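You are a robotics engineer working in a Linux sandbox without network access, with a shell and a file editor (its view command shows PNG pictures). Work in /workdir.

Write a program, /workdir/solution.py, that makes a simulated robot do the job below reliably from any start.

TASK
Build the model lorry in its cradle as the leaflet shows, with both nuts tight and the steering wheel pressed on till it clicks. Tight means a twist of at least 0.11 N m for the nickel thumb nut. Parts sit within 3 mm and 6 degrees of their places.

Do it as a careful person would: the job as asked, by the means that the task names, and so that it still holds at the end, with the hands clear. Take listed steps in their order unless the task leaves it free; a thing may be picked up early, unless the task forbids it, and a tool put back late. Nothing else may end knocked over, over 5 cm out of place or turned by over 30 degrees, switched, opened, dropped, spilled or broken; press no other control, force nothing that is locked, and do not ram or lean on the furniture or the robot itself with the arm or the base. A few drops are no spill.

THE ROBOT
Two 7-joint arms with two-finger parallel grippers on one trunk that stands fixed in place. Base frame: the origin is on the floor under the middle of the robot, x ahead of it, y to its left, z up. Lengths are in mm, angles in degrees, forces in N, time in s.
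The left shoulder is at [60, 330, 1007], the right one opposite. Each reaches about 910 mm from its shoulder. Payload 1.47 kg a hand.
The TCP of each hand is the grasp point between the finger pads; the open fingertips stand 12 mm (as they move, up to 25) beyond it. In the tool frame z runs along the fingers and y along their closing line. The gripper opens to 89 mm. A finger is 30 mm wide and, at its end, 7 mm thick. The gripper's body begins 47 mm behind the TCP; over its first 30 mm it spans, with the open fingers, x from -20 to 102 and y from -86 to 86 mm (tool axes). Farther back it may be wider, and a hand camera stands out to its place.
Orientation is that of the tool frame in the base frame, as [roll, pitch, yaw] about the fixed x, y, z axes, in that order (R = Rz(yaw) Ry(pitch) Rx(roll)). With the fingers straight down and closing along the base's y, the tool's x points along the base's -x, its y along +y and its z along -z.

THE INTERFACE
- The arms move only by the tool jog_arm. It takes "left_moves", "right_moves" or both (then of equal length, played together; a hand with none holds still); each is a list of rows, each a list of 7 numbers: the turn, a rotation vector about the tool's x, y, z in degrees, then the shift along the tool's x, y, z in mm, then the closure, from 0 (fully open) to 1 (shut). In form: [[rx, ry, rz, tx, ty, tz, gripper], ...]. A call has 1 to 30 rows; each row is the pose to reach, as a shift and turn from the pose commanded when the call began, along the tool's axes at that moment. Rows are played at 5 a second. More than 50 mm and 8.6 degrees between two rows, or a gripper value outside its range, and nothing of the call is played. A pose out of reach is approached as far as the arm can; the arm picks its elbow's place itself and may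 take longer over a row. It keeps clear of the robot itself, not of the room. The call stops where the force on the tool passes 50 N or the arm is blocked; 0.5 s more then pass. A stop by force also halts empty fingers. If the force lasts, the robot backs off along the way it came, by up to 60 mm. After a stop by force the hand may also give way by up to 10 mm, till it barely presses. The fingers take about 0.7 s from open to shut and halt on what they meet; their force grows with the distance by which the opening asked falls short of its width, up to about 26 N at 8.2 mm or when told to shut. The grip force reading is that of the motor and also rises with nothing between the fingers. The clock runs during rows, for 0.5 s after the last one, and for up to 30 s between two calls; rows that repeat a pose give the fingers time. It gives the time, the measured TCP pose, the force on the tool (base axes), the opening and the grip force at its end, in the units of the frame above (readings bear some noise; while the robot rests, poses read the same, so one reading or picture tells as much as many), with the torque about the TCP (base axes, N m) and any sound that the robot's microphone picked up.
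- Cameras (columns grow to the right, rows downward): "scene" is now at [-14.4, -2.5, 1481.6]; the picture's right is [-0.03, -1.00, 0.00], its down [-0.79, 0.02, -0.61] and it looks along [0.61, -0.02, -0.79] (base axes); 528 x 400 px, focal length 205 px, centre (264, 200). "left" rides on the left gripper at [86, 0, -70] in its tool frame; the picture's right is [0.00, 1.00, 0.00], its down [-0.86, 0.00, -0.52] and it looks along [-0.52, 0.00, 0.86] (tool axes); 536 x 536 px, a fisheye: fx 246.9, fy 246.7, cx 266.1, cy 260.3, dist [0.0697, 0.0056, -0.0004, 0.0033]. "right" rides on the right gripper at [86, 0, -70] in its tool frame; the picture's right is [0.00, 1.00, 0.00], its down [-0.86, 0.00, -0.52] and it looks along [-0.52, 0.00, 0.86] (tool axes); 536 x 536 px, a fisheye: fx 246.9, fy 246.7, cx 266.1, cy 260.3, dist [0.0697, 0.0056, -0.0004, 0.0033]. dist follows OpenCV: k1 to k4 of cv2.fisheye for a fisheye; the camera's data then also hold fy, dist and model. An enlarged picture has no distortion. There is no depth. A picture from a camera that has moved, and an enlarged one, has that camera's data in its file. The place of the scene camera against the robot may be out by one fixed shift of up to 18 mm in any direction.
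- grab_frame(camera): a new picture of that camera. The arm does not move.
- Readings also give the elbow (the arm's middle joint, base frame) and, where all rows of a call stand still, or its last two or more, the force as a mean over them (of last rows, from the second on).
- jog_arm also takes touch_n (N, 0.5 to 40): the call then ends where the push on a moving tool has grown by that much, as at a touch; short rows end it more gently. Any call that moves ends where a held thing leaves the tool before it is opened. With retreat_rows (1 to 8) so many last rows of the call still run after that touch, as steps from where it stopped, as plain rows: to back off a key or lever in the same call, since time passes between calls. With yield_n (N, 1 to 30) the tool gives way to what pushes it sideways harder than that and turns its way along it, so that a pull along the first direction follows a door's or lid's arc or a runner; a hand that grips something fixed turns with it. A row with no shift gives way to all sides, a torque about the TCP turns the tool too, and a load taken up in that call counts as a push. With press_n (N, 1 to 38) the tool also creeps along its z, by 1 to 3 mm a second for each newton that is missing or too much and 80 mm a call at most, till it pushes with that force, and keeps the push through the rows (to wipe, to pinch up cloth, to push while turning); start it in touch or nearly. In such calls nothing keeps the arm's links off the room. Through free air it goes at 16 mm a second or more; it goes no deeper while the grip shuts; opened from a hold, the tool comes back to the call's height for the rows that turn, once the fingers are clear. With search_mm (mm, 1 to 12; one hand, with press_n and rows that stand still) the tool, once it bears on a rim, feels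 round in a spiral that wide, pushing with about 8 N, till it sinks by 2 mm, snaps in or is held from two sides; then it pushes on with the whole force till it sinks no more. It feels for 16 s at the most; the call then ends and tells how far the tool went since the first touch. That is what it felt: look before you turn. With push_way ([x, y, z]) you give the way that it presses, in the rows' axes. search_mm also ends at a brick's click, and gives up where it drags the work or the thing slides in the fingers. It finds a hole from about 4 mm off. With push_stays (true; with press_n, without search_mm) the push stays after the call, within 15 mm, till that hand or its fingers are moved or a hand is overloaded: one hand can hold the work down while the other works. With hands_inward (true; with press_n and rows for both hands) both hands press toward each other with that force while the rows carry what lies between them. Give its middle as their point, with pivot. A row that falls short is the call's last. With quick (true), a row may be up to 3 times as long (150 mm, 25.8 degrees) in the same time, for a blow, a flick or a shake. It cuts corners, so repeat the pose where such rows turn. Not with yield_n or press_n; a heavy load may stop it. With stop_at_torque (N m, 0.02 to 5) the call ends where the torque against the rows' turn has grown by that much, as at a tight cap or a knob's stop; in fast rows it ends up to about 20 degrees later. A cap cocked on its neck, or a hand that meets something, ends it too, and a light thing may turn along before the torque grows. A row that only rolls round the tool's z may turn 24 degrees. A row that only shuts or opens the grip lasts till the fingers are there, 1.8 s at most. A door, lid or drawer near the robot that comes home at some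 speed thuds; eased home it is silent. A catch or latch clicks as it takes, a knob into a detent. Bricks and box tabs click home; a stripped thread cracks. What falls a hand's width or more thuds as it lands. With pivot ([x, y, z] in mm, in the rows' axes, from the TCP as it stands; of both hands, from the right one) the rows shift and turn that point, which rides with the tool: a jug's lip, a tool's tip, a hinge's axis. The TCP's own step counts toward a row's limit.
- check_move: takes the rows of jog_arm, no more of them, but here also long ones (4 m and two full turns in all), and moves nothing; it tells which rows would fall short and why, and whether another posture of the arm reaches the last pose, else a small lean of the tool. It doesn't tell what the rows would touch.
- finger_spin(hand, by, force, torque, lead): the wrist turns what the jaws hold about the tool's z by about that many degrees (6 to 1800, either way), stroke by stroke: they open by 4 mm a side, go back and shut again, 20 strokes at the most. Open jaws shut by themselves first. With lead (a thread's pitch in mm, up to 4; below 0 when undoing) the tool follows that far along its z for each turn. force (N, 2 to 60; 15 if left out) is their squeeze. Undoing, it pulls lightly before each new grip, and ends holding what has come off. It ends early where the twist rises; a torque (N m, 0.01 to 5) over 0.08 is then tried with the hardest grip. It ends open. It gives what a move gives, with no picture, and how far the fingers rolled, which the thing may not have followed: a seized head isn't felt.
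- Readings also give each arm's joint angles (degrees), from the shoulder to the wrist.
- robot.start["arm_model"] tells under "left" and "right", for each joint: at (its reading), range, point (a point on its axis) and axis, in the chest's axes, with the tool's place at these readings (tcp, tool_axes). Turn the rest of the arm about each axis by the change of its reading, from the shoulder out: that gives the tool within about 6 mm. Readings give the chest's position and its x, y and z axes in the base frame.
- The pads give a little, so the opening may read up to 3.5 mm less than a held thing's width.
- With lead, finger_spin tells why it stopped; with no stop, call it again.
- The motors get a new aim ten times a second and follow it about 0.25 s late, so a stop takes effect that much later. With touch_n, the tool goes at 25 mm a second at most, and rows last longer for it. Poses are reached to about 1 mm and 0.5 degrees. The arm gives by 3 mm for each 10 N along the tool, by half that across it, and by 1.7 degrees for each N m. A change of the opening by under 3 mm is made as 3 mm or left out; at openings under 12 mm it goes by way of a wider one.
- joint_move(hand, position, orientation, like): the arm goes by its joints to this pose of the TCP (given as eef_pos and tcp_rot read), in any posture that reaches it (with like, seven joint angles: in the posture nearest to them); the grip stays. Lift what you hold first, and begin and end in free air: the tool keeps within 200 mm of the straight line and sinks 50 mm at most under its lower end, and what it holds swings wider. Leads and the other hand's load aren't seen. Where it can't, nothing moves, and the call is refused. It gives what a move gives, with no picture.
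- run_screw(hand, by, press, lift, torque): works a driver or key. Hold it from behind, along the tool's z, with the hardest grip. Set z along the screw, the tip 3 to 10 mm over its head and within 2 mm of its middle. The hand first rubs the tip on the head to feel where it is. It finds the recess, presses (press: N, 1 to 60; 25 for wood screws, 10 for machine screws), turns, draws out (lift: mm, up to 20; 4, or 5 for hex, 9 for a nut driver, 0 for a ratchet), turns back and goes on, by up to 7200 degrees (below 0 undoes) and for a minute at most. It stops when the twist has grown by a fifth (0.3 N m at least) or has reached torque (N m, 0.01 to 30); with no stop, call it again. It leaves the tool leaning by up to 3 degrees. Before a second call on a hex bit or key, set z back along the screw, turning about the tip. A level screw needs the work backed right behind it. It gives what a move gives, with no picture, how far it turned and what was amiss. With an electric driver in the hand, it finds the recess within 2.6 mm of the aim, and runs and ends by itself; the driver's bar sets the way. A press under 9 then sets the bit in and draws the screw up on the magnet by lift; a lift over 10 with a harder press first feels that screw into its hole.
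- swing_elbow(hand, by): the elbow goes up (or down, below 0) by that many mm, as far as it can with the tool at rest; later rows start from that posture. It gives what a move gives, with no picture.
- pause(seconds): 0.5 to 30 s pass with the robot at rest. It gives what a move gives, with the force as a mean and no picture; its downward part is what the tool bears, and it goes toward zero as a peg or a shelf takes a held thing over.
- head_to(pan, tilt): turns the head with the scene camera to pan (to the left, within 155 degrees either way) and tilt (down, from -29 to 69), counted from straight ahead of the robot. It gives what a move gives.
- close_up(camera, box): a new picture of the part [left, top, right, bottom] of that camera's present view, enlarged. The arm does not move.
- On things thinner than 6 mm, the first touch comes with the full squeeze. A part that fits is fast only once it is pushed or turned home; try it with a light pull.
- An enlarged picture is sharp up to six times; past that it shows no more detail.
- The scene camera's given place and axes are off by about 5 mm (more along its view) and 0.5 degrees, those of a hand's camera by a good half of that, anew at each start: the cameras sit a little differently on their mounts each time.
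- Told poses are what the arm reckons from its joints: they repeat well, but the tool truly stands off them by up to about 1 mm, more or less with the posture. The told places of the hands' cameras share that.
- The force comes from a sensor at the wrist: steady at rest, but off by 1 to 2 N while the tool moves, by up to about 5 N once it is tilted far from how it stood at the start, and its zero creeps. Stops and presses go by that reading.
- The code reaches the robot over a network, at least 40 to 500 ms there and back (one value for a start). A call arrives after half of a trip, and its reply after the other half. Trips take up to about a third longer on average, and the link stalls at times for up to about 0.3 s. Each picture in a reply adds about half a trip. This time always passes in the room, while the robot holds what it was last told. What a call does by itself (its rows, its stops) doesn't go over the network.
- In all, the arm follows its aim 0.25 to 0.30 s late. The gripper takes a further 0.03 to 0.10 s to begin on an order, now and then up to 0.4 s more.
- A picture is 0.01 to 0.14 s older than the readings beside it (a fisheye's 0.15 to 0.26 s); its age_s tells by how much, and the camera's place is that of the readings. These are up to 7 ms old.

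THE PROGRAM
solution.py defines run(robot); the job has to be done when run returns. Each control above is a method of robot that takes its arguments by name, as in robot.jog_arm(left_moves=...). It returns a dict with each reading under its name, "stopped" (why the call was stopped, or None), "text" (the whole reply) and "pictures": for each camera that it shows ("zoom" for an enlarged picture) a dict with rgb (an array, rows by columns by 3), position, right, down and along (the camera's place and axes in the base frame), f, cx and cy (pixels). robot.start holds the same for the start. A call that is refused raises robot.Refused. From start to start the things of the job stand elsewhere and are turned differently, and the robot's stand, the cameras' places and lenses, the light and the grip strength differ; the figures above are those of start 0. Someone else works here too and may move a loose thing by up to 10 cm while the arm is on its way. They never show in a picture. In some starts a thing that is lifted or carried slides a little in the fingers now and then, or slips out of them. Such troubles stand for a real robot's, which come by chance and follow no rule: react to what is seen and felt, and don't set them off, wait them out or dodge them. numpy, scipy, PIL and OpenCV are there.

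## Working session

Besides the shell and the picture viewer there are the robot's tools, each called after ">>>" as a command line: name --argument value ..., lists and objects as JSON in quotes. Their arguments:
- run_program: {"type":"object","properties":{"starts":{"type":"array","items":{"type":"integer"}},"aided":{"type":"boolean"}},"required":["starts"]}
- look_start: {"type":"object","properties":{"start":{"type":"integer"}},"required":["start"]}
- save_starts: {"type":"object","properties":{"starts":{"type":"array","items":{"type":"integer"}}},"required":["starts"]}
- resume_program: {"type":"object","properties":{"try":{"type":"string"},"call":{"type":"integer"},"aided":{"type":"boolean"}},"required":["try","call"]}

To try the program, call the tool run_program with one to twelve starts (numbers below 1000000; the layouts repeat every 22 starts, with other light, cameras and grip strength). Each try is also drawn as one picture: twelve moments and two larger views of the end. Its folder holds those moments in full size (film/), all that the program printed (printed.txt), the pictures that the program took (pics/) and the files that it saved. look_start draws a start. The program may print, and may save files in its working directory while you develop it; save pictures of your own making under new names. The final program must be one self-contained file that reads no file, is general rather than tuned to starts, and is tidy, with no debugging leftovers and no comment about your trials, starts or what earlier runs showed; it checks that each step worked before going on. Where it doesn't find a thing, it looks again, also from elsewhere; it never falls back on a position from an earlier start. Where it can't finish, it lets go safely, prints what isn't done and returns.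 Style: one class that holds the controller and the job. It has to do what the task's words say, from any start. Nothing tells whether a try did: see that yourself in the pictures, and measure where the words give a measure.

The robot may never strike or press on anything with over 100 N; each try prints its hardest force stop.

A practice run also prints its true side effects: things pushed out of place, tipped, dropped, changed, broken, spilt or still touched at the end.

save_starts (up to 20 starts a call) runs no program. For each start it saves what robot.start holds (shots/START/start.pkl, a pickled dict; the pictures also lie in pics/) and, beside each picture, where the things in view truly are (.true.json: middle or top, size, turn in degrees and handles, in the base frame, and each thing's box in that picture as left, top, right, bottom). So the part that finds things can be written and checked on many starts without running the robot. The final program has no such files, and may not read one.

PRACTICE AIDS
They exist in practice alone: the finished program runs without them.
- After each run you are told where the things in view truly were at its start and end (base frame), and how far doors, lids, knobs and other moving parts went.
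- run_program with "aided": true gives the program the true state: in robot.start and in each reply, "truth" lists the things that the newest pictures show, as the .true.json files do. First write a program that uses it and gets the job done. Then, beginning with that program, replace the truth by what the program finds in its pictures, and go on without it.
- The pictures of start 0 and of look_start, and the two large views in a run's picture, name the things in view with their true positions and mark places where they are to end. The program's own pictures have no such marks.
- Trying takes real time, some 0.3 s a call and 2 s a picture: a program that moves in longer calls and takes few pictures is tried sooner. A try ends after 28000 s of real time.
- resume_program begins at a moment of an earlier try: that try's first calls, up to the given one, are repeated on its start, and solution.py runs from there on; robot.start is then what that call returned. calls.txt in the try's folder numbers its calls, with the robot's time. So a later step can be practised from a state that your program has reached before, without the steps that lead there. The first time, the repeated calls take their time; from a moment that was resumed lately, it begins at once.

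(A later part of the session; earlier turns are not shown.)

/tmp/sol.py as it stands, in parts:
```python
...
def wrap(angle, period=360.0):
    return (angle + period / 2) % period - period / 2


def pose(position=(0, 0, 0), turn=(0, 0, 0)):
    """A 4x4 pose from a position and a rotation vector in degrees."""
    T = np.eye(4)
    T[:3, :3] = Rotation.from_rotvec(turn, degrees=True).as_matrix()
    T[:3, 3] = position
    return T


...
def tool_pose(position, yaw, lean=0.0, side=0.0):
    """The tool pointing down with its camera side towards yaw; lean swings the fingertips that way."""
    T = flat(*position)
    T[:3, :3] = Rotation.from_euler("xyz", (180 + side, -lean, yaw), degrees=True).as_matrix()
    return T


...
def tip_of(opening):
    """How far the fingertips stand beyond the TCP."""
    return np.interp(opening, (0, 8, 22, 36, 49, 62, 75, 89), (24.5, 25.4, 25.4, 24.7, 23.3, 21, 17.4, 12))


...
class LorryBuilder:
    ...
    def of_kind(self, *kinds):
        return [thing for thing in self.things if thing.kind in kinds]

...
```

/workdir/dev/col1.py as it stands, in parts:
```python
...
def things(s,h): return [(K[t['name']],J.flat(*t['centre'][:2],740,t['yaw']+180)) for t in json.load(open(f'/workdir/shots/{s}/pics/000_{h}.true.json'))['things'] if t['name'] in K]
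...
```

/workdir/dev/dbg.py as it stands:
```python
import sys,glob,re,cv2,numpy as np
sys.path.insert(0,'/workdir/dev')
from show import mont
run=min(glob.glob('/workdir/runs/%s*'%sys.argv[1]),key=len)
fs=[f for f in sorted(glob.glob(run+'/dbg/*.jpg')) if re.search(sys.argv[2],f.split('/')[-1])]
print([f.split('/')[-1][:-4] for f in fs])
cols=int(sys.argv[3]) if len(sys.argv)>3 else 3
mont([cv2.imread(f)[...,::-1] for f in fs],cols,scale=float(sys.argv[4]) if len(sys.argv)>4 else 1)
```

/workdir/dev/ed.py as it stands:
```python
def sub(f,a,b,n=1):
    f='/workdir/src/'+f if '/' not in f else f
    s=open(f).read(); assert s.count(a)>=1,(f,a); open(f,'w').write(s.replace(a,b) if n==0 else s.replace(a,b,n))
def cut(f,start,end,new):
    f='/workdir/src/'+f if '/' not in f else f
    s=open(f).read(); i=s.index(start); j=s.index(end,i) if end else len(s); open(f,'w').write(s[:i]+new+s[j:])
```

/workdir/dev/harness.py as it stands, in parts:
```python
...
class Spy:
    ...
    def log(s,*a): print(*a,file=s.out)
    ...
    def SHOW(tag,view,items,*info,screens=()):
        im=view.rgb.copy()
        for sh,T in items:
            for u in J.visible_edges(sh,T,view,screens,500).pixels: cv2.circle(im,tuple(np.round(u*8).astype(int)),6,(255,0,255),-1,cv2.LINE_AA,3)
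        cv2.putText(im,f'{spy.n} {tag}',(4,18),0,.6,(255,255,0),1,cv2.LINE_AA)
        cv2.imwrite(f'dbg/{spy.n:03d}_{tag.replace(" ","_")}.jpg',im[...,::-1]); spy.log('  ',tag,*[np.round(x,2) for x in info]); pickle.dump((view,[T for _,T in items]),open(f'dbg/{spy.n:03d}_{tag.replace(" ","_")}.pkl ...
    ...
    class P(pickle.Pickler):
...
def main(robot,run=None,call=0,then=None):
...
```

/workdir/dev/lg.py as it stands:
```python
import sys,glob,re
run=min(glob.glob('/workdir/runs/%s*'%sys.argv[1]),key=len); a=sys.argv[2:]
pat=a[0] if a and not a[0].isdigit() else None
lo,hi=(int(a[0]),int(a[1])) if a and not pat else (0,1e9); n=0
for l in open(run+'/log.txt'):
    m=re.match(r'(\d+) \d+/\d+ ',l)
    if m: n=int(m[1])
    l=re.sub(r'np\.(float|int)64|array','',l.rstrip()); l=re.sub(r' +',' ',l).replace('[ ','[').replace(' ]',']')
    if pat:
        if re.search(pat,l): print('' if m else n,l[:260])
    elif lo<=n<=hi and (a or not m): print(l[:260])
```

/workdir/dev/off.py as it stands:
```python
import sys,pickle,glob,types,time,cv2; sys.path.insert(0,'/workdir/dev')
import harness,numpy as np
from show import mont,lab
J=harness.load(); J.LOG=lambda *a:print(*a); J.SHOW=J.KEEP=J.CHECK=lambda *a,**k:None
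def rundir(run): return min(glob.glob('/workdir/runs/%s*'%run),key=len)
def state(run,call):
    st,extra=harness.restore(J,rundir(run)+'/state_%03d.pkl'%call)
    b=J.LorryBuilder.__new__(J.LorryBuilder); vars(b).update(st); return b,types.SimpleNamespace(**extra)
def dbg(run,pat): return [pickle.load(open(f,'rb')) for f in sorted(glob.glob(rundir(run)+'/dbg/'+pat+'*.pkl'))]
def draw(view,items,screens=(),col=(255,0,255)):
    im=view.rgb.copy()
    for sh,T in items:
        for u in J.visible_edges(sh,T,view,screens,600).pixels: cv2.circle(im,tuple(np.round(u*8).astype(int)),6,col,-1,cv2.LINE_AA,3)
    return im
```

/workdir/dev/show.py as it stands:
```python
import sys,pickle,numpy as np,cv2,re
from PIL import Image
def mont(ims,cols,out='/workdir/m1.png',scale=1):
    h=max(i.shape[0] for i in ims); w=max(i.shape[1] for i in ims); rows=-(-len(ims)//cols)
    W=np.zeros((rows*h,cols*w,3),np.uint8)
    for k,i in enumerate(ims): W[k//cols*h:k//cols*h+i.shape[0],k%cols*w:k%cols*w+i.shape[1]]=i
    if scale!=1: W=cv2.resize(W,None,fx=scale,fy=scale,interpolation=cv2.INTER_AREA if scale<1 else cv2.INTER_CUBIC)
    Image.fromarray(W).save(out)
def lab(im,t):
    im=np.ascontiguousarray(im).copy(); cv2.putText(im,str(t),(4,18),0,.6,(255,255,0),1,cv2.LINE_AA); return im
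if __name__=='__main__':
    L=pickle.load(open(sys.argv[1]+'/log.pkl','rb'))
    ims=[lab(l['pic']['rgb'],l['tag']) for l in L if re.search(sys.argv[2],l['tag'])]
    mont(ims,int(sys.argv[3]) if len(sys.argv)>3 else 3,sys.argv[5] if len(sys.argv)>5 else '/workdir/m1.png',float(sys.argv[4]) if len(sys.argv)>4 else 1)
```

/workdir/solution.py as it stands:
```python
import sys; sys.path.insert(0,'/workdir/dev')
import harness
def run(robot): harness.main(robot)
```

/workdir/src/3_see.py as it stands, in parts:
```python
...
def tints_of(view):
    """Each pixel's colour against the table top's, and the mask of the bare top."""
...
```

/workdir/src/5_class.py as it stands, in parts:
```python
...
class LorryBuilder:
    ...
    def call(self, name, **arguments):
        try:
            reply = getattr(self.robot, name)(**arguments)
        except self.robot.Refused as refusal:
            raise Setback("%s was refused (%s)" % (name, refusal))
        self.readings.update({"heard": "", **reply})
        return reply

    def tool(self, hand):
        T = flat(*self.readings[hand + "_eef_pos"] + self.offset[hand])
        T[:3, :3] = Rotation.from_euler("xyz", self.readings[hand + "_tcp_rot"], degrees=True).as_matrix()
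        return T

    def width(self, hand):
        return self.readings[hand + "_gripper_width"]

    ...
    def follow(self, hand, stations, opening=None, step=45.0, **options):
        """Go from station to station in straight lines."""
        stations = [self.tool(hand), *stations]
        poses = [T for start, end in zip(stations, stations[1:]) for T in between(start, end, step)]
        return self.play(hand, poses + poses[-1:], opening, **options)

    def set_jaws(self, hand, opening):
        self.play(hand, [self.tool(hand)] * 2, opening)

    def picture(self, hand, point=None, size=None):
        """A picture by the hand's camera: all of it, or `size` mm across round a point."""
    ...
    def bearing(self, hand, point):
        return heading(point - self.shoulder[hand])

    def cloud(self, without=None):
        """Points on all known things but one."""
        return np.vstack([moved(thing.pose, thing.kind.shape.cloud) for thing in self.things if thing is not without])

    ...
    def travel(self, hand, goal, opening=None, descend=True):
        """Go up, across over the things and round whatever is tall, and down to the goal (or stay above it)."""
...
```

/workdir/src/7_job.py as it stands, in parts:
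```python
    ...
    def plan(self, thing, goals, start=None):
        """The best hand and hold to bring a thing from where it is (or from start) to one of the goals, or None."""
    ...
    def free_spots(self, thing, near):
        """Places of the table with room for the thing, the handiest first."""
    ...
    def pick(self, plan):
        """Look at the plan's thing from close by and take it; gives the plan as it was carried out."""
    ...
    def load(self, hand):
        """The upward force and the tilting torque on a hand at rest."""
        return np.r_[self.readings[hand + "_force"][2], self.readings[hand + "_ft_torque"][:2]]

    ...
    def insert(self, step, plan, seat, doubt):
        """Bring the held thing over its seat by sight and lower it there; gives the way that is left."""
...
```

View /workdir/m1.png

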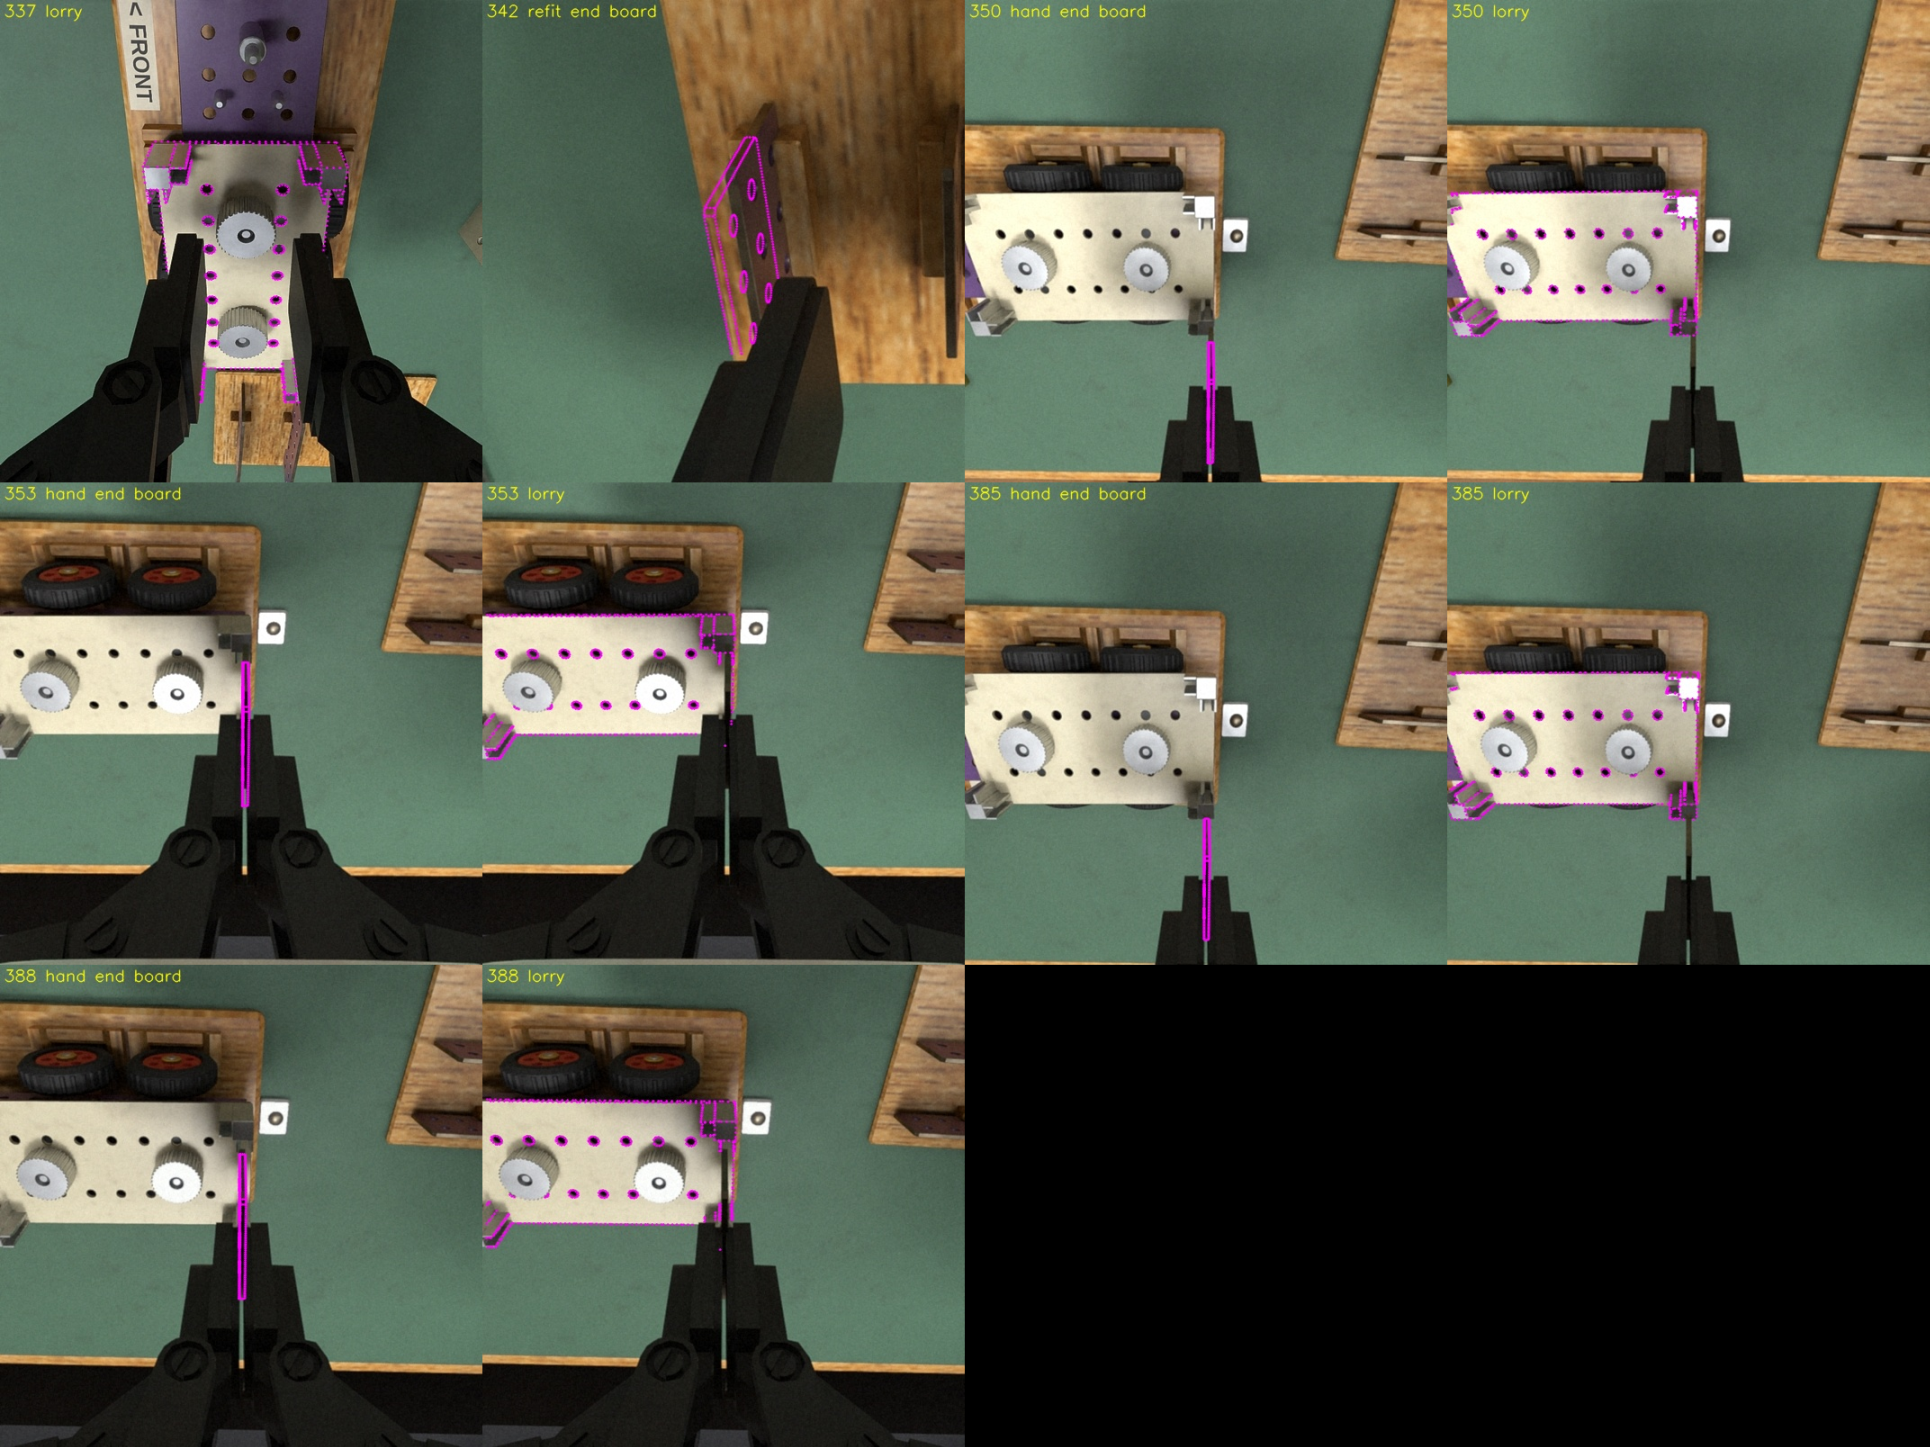

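```bash
cd /workdir && python3 dev/lg.py 041_start16 'board|^down|^grasp|apparent' | grep -v "plan" | awk '$1>370' | cut -c1-130 | head -50; python3 dev/dbg.py 041_start16 '^(38.|39.|50.|51.|61.|62.|659)_(refit|hand)' 6 0.6
```

```text
371 grasp [-0.03 0.5 -0.15] [-0.35 -0.1 0.13] 2.0
373  apparent 0.66
373  hand side board [0.56 0.52] [0.1 0.08 -0.] [-0.02 0.01 0.01]
376  apparent 0.8
376  hand side board [0.54 0.49] [-0.07 -0.67 0.02] [-0.01 -0. 0.07]
379 down 0.4 [-0.22 0.41 0.7]
381  placed side board [0.88 0.88 0.88 0.87] [0.18 -0.03 0.3] [-0.32 0.1 -0.3] 0.21 0.39
384  refit side board [0.5] [7.07 -3.64 -0.81] 0.6
390 grasp [0.63 0.43 -0.32] [-0.01 0. 0.02] 2.0
392  apparent 1.0 SLID
392  hand side board [0.48 0.64] [-11.12 -0.47 -5.01] [-0.01 -19.9 0.03]
395  apparent 0.3
395  hand side board [0.5 0.47] [0.04 -0.25 0.01] [-0.02 -0.01 0.03]
425 down 11.8 [-1.8 1.04 12.08]
428  apparent 0.85
428  hand side board [0.64 0.64] [0.03 0.08 0.02] [-0.03 -0.01 0.05]
431  apparent 0.16
431  hand side board [0.45 0.51] [0. 0.07 0.01] [-0.01 -0.01 0.03]
460 down 11.0 [-2.54 0.76 11.28]
463  apparent 0.79
463  hand side board [0.68 0.67] [0. -0.08 0.01] [-0.03 -0.01 0.05]
466  apparent 0.15
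466  hand side board [0.49 0.54] [0.02 -0.06 0.] [-0.02 -0. 0.02]
495 down 12.5 [-0.09 1.97 12.76]
496 SETBACK the side board does not go onto its seat
498  apparent 1.31
498  hand side board [0.56 0.61] [0.02 0.09 0.01] [-0.02 -0.01 0.04]
615  refit side board [0.56] [5.91 -0.12 -0.81] 0.58
621 grasp [-0.16 -0.44 0.78] [0.02 -0.3 0.3] 2.0
623  apparent 1.08
623  hand side board [0.51 0.59] [-0.01 -0.31 0.01] [0. -0. 0.02]
626  apparent 0.67
626  hand side board [0.49 0.48] [0.01 -0.36 -0.01] [-0.02 -0. 0.03]
655 down 5.7 [-0.38 2.07 5.99]
658  apparent 1.1 SLID
658  hand side board [0.56 0.59] [-3.46 0.36 -6.83] [-0. 5.73 0.04]
661  apparent 1.21
661  hand side board [0.61 0.53] [0.02 -0.32 -0.01] [-0.01 0. 0.02]
681 down -0.5 [1.57 0.13 -0.19]
683  placed side board [0.85 0.85 0.85 0.85] [0.29 0.33 0.43] [-0.12 -0.07 -0.52] 0.45 0.49
692 grasp [-0.24 -0.12 -0.04] [0.3 -0.1 0.04] 31.9
695  apparent 0.28
698  apparent 0.27
701 down 0.1 [0.16 -0.09 0.44]
715 grasp [-0.39 -0.33 0.11] [0.2 0.1 -0.16] 31.9
717  apparent 0.4
720  apparent 0.21
723 down -0.8 [-0.18 0.47 -0.54]
734 grasp [0.06 0.34 -0.39] [0.1 0.1 0.06] 36.0
736  apparent 0.1
['385_refit_side_board', '393_hand_side_board', '396_hand_side_board', '616_refit_side_board', '624_hand_side_board', '627_hand_side_board', '659_hand_side_board']
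```

View /workdir/m1.png

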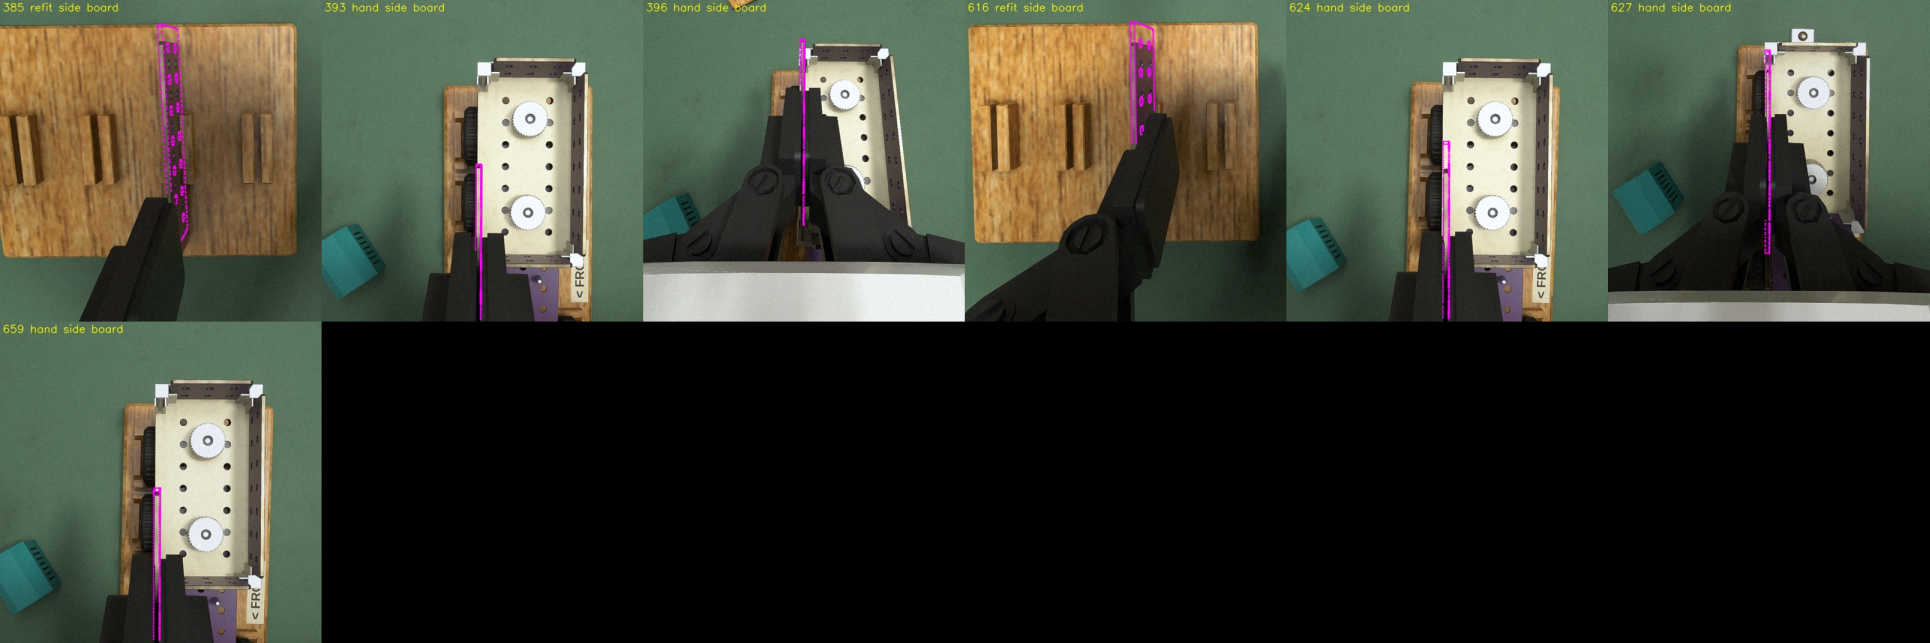

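```bash
cd /workdir
cat > /tmp/a.py <<'E'
import sys; sys.path.insert(0,'/workdir/dev')
from off import *
ims=[]
for run in ('041_start8','041_start16','041_start7'):
    R=[]
    for v,Ts in dbg(run,'*refit'):
        L=np.log(cv2.blur(v.rgb.astype(np.float32),(3,3))+15); g=(abs(L@(-.5,1,-.5)-.21)<.09)&(abs(L@(1,0,-1))<.4)
        if g.mean()>.2: r=np.median(L[g],0); R.append([r[0]-r[1],r[2]-r[1],r.mean()])
    print(run,np.round(R,2).T.tolist())
    for v,Ts in dbg(run,'*refit*board')[:3:2]:
        t,bare=J.tints_of(v); ims+=[v.rgb]; o=np.clip((t[...,[0,2,1]]*(150,60,200)+(60,128,128)),0,255).astype(np.uint8); o[...,1]=0; o[cv2.inRange(t,*J.COLOURS['purple'])>0,1]=200; ims+=[o]
mont(ims,6,scale=.55)
E
python3 /tmp/a.py
```

```text
041_start8 [[-0.23999999463558197, -0.2199999988079071, -0.20999999344348907, -0.2199999988079071, -0.20999999344348907, -0.23000000417232513, -0.23999999463558197, -0.23000000417232513, -0.23000000417232513, -0.23999999463558197, -0.23999999463558197], [-0.1599999964237213, -0.12999999523162842, -0.12999999523162842, -0.12999999523162842, -0.11999999731779099, -0.14000000059604645, -0.14000000059604645, -0.15000000596046448, -0.1599999964237213, -0.1599999964237213, -0.1599999964237213], [4.630000114440918, 4.429999828338623, 4.349999904632568, 4.460000038146973, 4.590000152587891, 4.650000095367432, 4.599999904632568, 4.449999809265137, 4.46999979019165, 4.610000133514404, 4.5]]
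041_start16 [[-0.23000000417232513, -0.2199999988079071, -0.07999999821186066, -0.10999999940395355, -0.23000000417232513, -0.11999999731779099, -0.23000000417232513, -0.09000000357627869, -0.2199999988079071, -0.2199999988079071, -0.20999999344348907, -0.2199999988079071, -0.11999999731779099, -0.10999999940395355, -0.11999999731779099, -0.07999999821186066, -0.11999999731779099], [-0.1899999976158142, -0.18000000715255737, -0.25999999046325684, -0.27000001072883606, -0.1899999976158142, -0.27000001072883606, -0.1899999976158142, -0.27000001072883606, -0.18000000715255737, -0.20000000298023224, -0.1899999976158142, -0.20000000298023224, -0.2800000011920929, -0.2800000011920929, -0.28999999165534973, -0.25999999046325684, -0.2800000011920929], [4.369999885559082, 4.230000019073486, 4.570000171661377, 4.670000076293945, 4.460000038146973, 4.25, 4.150000095367432, 4.659999847412109, 4.309999942779541, 4.5, 4.369999885559082, 4.289999961853027, 4.360000133514404, 4.489999771118164, 4.480000019073486, 4.53000020980835, 4.46999979019165]]
041_start7 [[-0.14000000059604645, -0.15000000596046448, -0.1599999964237213, -0.15000000596046448, -0.15000000596046448, -0.15000000596046448, -0.14000000059604645, -0.1599999964237213, -0.1599999964237213, -0.1599999964237213, -0.1599999964237213], [-0.1899999976158142, -0.20000000298023224, -0.20999999344348907, -0.20000000298023224, -0.20000000298023224, -0.20999999344348907, -0.20000000298023224, -0.2199999988079071, -0.2199999988079071, -0.2199999988079071, -0.2199999988079071], [4.619999885559082, 4.739999771118164, 4.769999980926514, 4.849999904632568, 4.829999923706055, 4.519999980926514, 4.570000171661377, 4.769999980926514, 4.769999980926514, 4.820000171661377, 4.829999923706055]]
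```

View /workdir/m1.png

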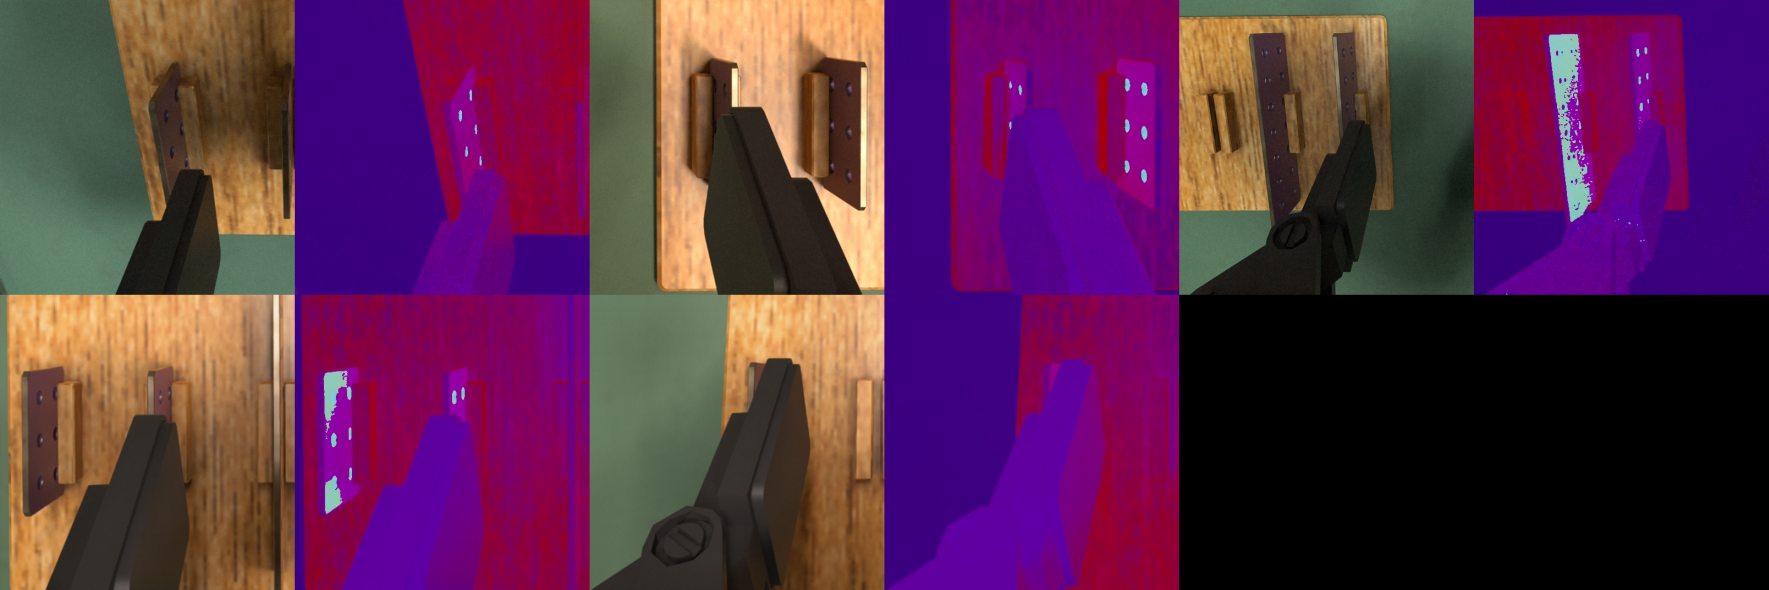

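```bash
cd /workdir
ls runs/035_start3/state* | head -3; cat > dev/exp1.py <<'E'
import numpy as np,pickle
def then(J,b,x):
    flat,UP=J.flat,J.UP; spy=b.robot
    def truth(h,p,name):
        v=b.picture(h,p,160); J.SHOW('x',v,[]); t=min((t for t in spy.last['truth'] if name in t['name']),key=lambda t:np.linalg.norm(np.subtract(t['centre'],p)))
        print('  truth',t['centre'],t['yaw'],t['tilt'],t.get('foot_top_z')); return t
    th=b.of_kind(J.SIDE_BOARD)[0]; spot=b.free_spots(th,th.pose[:3,3])[0]
    p=b.pick(b.plan(th,[th.pose])); h=p.hand
    yaw=b.bearing(h,spot)
    b.travel(h,J.tool_pose(spot+45*UP,yaw,0,35)); b.held=None; b.things.remove(th) if 0 else None
    b.things=[t for t in b.things if t is not th]; b.set_jaws(h,40); b.follow(h,[J.tool_pose(spot+90*UP,yaw)])
    for lean,off,opening in ((45,-20,38),(30,-20,38),(0,0,38),(45,0,38)):
        t=truth(h,spot,'side board'); c=np.array(t['centre']); spot=np.r_[c[:2],b.level]
        y=yaw+J.wrap(t['yaw']-yaw,180); d=flat(yaw=y)[:3,0]
        T=J.tool_pose((0,0,0),y,lean); corner=np.array([-15*(lean>0),0,J.tip_of(28)]); T[:3,3]=spot+off*d-T[:3,:3]@corner
        b.follow(h,[flat(z=40)@T],opening); b.follow(h,[flat(z=6)@T]); b.follow(h,[flat(z=-5)@T],step=1,touch_n=1.5)
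        z=(b.tool(h)-T)[2,3]; f0=b.readings[h+'_force']; b.set_jaws(h,0); w=b.width(h); f=b.readings[h+'_force']
        at=b.tool(h); b.follow(h,[flat(z=60)@at]); print('lean',lean,'touch z %.1f'%z,f0,'width',w,f,'after lift',b.width(h))
        truth(h,c+60*UP,'side board')
        if lean and b.width(h)>20:
            q=b.tool(h); b.follow(h,[J.tool_pose(q[:3,3]+50*UP,y,lean-90)]); print(' turned',b.width(h),b.readings[h+'_tcp_rot']); truth(h,b.tool(h)[:3,3],'side board'); b.follow(h,[q])
        b.follow(h,[flat(z=2)@at]); b.set_jaws(h,40); b.follow(h,[J.tool_pose(spot+90*UP,yaw)])
E
cat > dev/then.sh <<'E'
#!/bin/bash
# usage: then.sh MODULE RUN CALL
printf "import sys; sys.path.insert(0,'/workdir/dev')\nimport harness,$1\ndef run(robot): harness.main(robot,'$2',$3,$1.then)\n" > /workdir/solution.py
E
chmod +x dev/then.sh
```

```text
runs/035_start3/state_063.pkl
runs/035_start3/state_081.pkl
runs/035_start3/state_085.pkl
```

```bash
cd /workdir && dev/then.sh exp1 035_start3 63
```

```text
(no output)
```

>>> resume_program --try "035_start3" --call 63 --aided true

```text
start 3: the program ran to its end; ended at 139 s after 12 calls; force stops 0; side effects: ly side0 is still touched; picture: runs/042_start3/film.png
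truly, at the start (base frame, mm): wheel set middle [365.0, -68.0, 759.0], turned -89.0 degrees; wheel set middle [418.0, -138.0, 759.0], turned -113.0 degrees; wheel set middle [373.0, -219.0, 759.0], turned -80.0 degrees; lorry chassis middle [388.0, -400.0, 767.0], turned -80.0 degrees; brass radiator middle [635.0, -195.0, 757.0], turned -57.0 degrees; teal bonnet middle [546.0, -153.0, 755.0], turned -109.0 degrees; red seat middle [641.0, -97.0, 753.0], turned -169.0 degrees; cream cab middle [700.0, -121.0, 769.0], turned 29.0 degrees; teal cab roof middle [564.0, -51.0, 747.0], turned -64.0 degrees; load bed middle [394.0, -647.0, 753.0], turned -60.0 degrees; side board middle [488.0, -646.0, 758.0], turned -85.0 degrees; side board middle [524.0, -643.0, 758.0], turned -85.0 degrees; end board middle [560.0, -640.0, 758.0], turned -85.0 degrees; end board middle [595.0, -637.0, 758.0], turned -85.0 degrees; steering wheel middle [502.0, -78.0, 744.0], turned 3.0 degrees; nickel thumb nut middle [457.0, -316.0, 745.0], turned -17.0 degrees
truly, at the end (base frame, mm): wheel set middle [365.0, -68.0, 759.0], turned -89.0 degrees; wheel set middle [418.0, -138.0, 759.0], turned -113.0 degrees; wheel set middle [373.0, -219.0, 759.0], turned -80.0 degrees; lorry chassis middle [388.0, -400.0, 767.0], turned -80.0 degrees; brass radiator middle [635.0, -195.0, 757.0], turned -57.0 degrees; teal bonnet middle [546.0, -153.0, 755.0], turned -109.0 degrees; red seat middle [641.0, -97.0, 753.0], turned -169.0 degrees; cream cab middle [700.0, -121.0, 769.0], turned 29.0 degrees; teal cab roof middle [564.0, -51.0, 747.0], turned -64.0 degrees; load bed middle [394.0, -647.0, 753.0], turned -60.0 degrees; side board middle [422.0, -742.0, 797.0], turned -67.0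 degrees; side board middle [523.0, -643.0, 758.0], turned -85.0 degrees; end board middle [559.0, -640.0, 758.0], turned -85.0 degrees; end board middle [595.0, -637.0, 758.0], turned -85.0 degrees; steering wheel middle [502.0, -78.0, 744.0], turned 3.0 degrees; nickel thumb nut middle [457.0, -316.0, 745.0], turned -17.0 degrees
EXC Setback('the right arm was stopped on its way')
```

```bash
cd /workdir && python3 dev/lg.py 042 70 80 | cut -c1-330 | head; cat > /tmp/a.py <<'E'
import sys; sys.path.insert(0,'/workdir/dev')
from off import *
import matplotlib; matplotlib.use('Agg'); import matplotlib.pyplot as P
f,A=P.subplots(1,3,figsize=(18,6.5))
for a,(r,c) in zip(A,(('035_start3',63),('041_start16',None),('041_start8',None))):
    c=c or int(sorted(glob.glob(rundir(r)+'/state_*'))[0][-7:-4]); b,_=state(r,c); o=b.others[np.argsort(b.others[:,2])]
    a.plot(*b.free_top[:,1::-1].T,'.',c='lightgreen',ms=2); s=a.scatter(o[:,1],o[:,0],c=o[:,2]-740,s=8,cmap='jet',vmax=300); a.plot(*b.cloud()[::5,1::-1].T,'k.',ms=1); a.plot([330,-330],[60,60],'r*'); a.set_aspect(1); a.invert_xaxis()
P.colorbar(s); P.tight_layout(); P.savefig('/workdir/m1.png',dpi=80)
E
python3 /tmp/a.py
```

```text
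70 10/133 jog_a r 6 [486.9, -645.5, 805.2] [-179.6, 0.0, -85.0] w 18.9 F [-0.1, 0.2, 0.1] [-165, -41, 122, 111, 44, 54, 19]
71 11/134 jog_a r 2 {'touch_n': 3} [487.9, -646.3, 794.2] [179.6, 0.0, -85.0] w 18.9 F [0.1, 0.1, 0.1] [-166, -42, 124, 111, 44, 53, 20]
72 11/135 jog_a r 3 {'touch_n': 3} [487.7, -646.0, 788.6] [-180.0, -0.4, -85.0] w 18.9 F [0.1, 0.1, 0.3] [-166, -42, 124, 111, 45, 51, 19]
73 12/136 jog_a r 2 [487.7, -646.0, 788.6] [180.0, -0.3, -85.0] w 2.0 F [0.1, 0.1, 0.3] [-166, -42, 124, 111, 45, 51, 19]
grasp [-0.44 0.16 0.27] [-0. -0.3 0.15] 2.0
74 13/138 jog_a r 2 [487.9, -646.2, 826.7] [-180.0, -0.4, -85.0] w 2.0 F [0.0, 0.0, 0.0] [-163, -39, 119, 111, 42, 55, 21]
75 13/139 jog_a r 10 [412.1, -746.9, 825.3] [-157.6, 0.0, -67.6] w 2.0 F [0.6, 0.0, -0.2] [-175, -74, 91, 109, 93, 97, -36] {'right hand out of reach, approached as far as the arm can': 'row 5 (row 5: joint 1 at its end (1 is at the shoulder); short by 7.0 mm 
Traceback (most recent call last):
 File "/workdir/dev/harness.py", line 69, in main
 try: then(J,b,types.SimpleNamespace(**extra)) if then else b.run()Traceback (most recent call last):
  File "/tmp/a.py", line 3, in <module>
    import matplotlib; matplotlib.use('Agg'); import matplotlib.pyplot as P
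    ^^^^^^^^^^^^^^^^^
ModuleNotFoundError: No module named 'matplotlib'
```

```bash
cd /workdir && python3 - <<'E'
import sys; sys.path.insert(0,'dev')
from ed import sub
sub('dev/exp1.py',"    th=b.of_kind","""    h='right'; b.travel(h,J.tool_pose((480,-500,1000),-30))
    for k in range(2):
        j=np.array(b.readings[h+'_joint angles']); like=j.copy(); like[:3]=J.wrap(j[0]+180),-j[1],J.wrap(j[2]+180)
        if abs(j[0])<90: break
        t0=b.readings['t']
        try: r=b.call('joint_move',hand=h,position=list(b.readings[h+'_eef_pos']),orientation=list(b.readings[h+'_tcp_rot']),like=like.tolist()); print(j,'->',r[h+'_joint angles'],r['t']-t0,r['stopped'])
        except J.Setback as e: print(j,e); b.travel(h,J.tool_pose((400,-450,1080),-30))
    th=b.of_kind""")
E
python3 -c "
import pickle; s=pickle.load(open('/workdir/shots/0/start.pkl','rb')); print(s['arm_model']['right'])"
```

```text
{'at': [67.43, -38.04, -47.96, 121.03, -27.32, 86.99, -152.19], 'range': [[-175.0, 175.0], [-116.0, 118.0], [-175.0, 175.0], [-3.0, 181.0], [-175.0, 175.0], [-95.0, 178.0], [-175.0, 175.0]], 'point': [[60.0, -330.0, 0.0], [60.0, -330.0, 0.0], [-9.3, -496.7, 230.8], [37.3, -486.1, 252.4], [359.5, -356.1, 303.3], [359.5, -356.1, 303.3], [426.8, -320.7, 206.3]], 'axis': [[0.0, 0.0, 1.0], [-0.9234, 0.3839, 0.0], [-0.2365, -0.569, 0.7876], [-0.3939, 0.7972, 0.4576], [0.8831, 0.4663, -0.0523], [-0.467, 0.8843, -0.0008], [0.0005, -0.0007, -1.0]], 'slides': [False, False, False, False, False, False, False], 'tcp': [426.9, -320.8, 56.5], 'tool_axes': [[-1.0, -0.0006, -0.0005], [-0.0006, 1.0, -0.0007], [0.0005, -0.0007, -1.0]]}
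```

>>> resume_program --try "035_start3" --call 63 --aided true

```text
start 3: the program ran to its end; ended at 223 s after 66 calls; force stops 0; side effects: none; picture: runs/043_start3/film.png
truly, at the start (base frame, mm): wheel set middle [365.0, -68.0, 759.0], turned -89.0 degrees; wheel set middle [418.0, -138.0, 759.0], turned -113.0 degrees; wheel set middle [373.0, -219.0, 759.0], turned -80.0 degrees; lorry chassis middle [388.0, -400.0, 767.0], turned -80.0 degrees; brass radiator middle [635.0, -195.0, 757.0], turned -57.0 degrees; teal bonnet middle [546.0, -153.0, 755.0], turned -109.0 degrees; red seat middle [641.0, -97.0, 753.0], turned -169.0 degrees; cream cab middle [700.0, -121.0, 769.0], turned 29.0 degrees; teal cab roof middle [564.0, -51.0, 747.0], turned -64.0 degrees; load bed middle [394.0, -647.0, 753.0], turned -60.0 degrees; side board middle [488.0, -646.0, 758.0], turned -85.0 degrees; side board middle [524.0, -643.0, 758.0], turned -85.0 degrees; end board middle [560.0, -640.0, 758.0], turned -85.0 degrees; end board middle [595.0, -637.0, 758.0], turned -85.0 degrees; steering wheel middle [502.0, -78.0, 744.0], turned 3.0 degrees; nickel thumb nut middle [457.0, -316.0, 745.0], turned -17.0 degrees
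truly, at the end (base frame, mm): wheel set middle [365.0, -68.0, 759.0], turned -89.0 degrees; wheel set middle [418.0, -138.0, 759.0], turned -113.0 degrees; wheel set middle [373.0, -219.0, 759.0], turned -80.0 degrees; lorry chassis middle [388.0, -400.0, 767.0], turned -80.0 degrees; brass radiator middle [635.0, -195.0, 757.0], turned -57.0 degrees; teal bonnet middle [546.0, -153.0, 755.0], turned -109.0 degrees; red seat middle [641.0, -97.0, 753.0], turned -169.0 degrees; cream cab middle [700.0, -121.0, 769.0], turned 29.0 degrees; teal cab roof middle [564.0, -51.0, 747.0], turned -64.0 degrees; load bed middle [394.0, -647.0, 753.0], turned -60.0 degrees; side board middle [374.0, -807.0, 741.0], turned -58.0 degrees; side board middle [524.0, -643.0, 758.0], turned -85.0 degrees; end board middle [560.0, -640.0, 758.0], turned -85.0 degrees; end board middle [596.0, -637.0, 758.0], turned -85.0 degrees; steering wheel middle [502.0, -78.0, 744.0], turned 3.0 degrees; nickel thumb nut middle [457.0, -316.0, 745.0], turned -17.0 degrees
[-110.1  -27.5   75.7  114.5   27.7   74.8  -14. ] -> [69.5, 27.4, -103.9, 114.3, 27.7, 74.9, -14.0] 4.6000000000000085 None
  truth [375.0, -802.0, 741.0] -58.0 90 [740.0, 742.0]
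lean 45 touch z -0.4 [0.5, -0.4, 1.1] width 28.1 [0.8, -0.4, 2.2] after lift 28.1
  truth [376.0, -802.0, 800.0] -59.0 90 [799.0, 801.0]
 turned 28.1 [-180.0, 39.3, -58.0]
  truth [348.0, -758.0, 846.0] -64.0 89 [799.0, 893.0]
  truth [375.0, -803.0, 741.0] -59.0 90 [740.0, 742.0]
lean 30 touch z -0.9 [0.3, -0.1, 0.8] width 28.1 [-0.3, -0.6, 2.2] after lift 28.1
  truth [377.0, -803.0, 800.0] -59.0 90 [799.0, 801.0]
 turned 28.1 [179.9, 38.3, -59.1]
  truth [355.0, -768.0, 837.0] -58.0 90 [793.0, 882.0]
  truth [376.0, -804.0, 741.0] -59.0 90 [740.0, 742.0]
lean 0 touch z -1.1 [-0.2, 0.5, 1.1] width 0.0 [0.5, 0.2, 4.4] after lift 0.0
  truth [372.0, -807.0, 741.0] -58.0 90 [740.0, 742.0]
  truth [372.0, -807.0, 741.0] -58.0 90 [740.0, 742.0]
lean 45 touch z -0.6 [0.3, -0.6, 1.3] width 28.1 [-0.1, -1.0, 2.6] after lift 28.1
  truth [373.0, -807.0, 800.0] -58.0 90 [799.0, 801.0]
 turned 28.1 [-179.7, 34.6, -57.6]
  truth [354.0, -778.0, 860.0] -57.0 90 [814.0, 906.0]
```

```bash
cd /workdir
grep -h "out of reach" runs/043*/log.txt | sed 's/.*\] w/w/' | cut -c1-260; grep -h "check" runs/0*/log.txt | grep -v "File\|self" | tail -5 | cut -c1-300; python3 dev/lg.py 043 63 67 | cut -c1-200
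```

```text
w 28.1 F [0.1, 0.8, 0.9] [-46, 70, -43, 30, 34, 126, -9]  {'right hand out of reach, approached as far as the arm can': 'row 12 (row 12: the arm is stretched; short by 3.0 mm and 6.0 degrees)'}
w 28.1 F [-0.2, 0.7, 1.2] [-51, 72, -30, 24, 26, 125, -4]  {'right hand out of reach, approached as far as the arm can': 'row 11 (row 11: the arm is stretched; short by 5.0 mm and 8.0 degrees)'}
w 28.1 F [-0.1, 0.5, 1.1] [-54, 68, -14, 28, 11, 120, -2]  {'right hand out of reach, approached as far as the arm can': 'row 12 (row 12: the arm is stretched; short by 3.0 mm and 4.0 degrees)'}
64 1/116 jog_a l 2 [457.4, -245.8, 908.5] [-179.9, 0.2, 69.3] w 88.7 F [0.2, -0.1, 0.0] [58, 57, -8, 41, 7, 83, 122]
65 2/121 jog_a l 21 [342.3, 431.9, 1099.6] [180.0, 0.0, 19.8] w 88.7 F [0.4, -0.1, 0.3] [39, -47, -35, 124, -25, 97, 30]
66 3/122 jog_a r 2 [209.6, -589.8, 1097.2] [180.0, 0.1, -60.0] w 88.7 F [-0.1, 0.3, 0.0] [-107, -42, 30, 125, 20, 93, -23]
67 4/125 jog_a r 12 [481.1, -499.2, 1001.9] [-179.9, 0.0, -29.9] w 88.7 F [-0.1, 0.2, 0.0] [-110, -28, 76, 114, 28, 75, -14]
```

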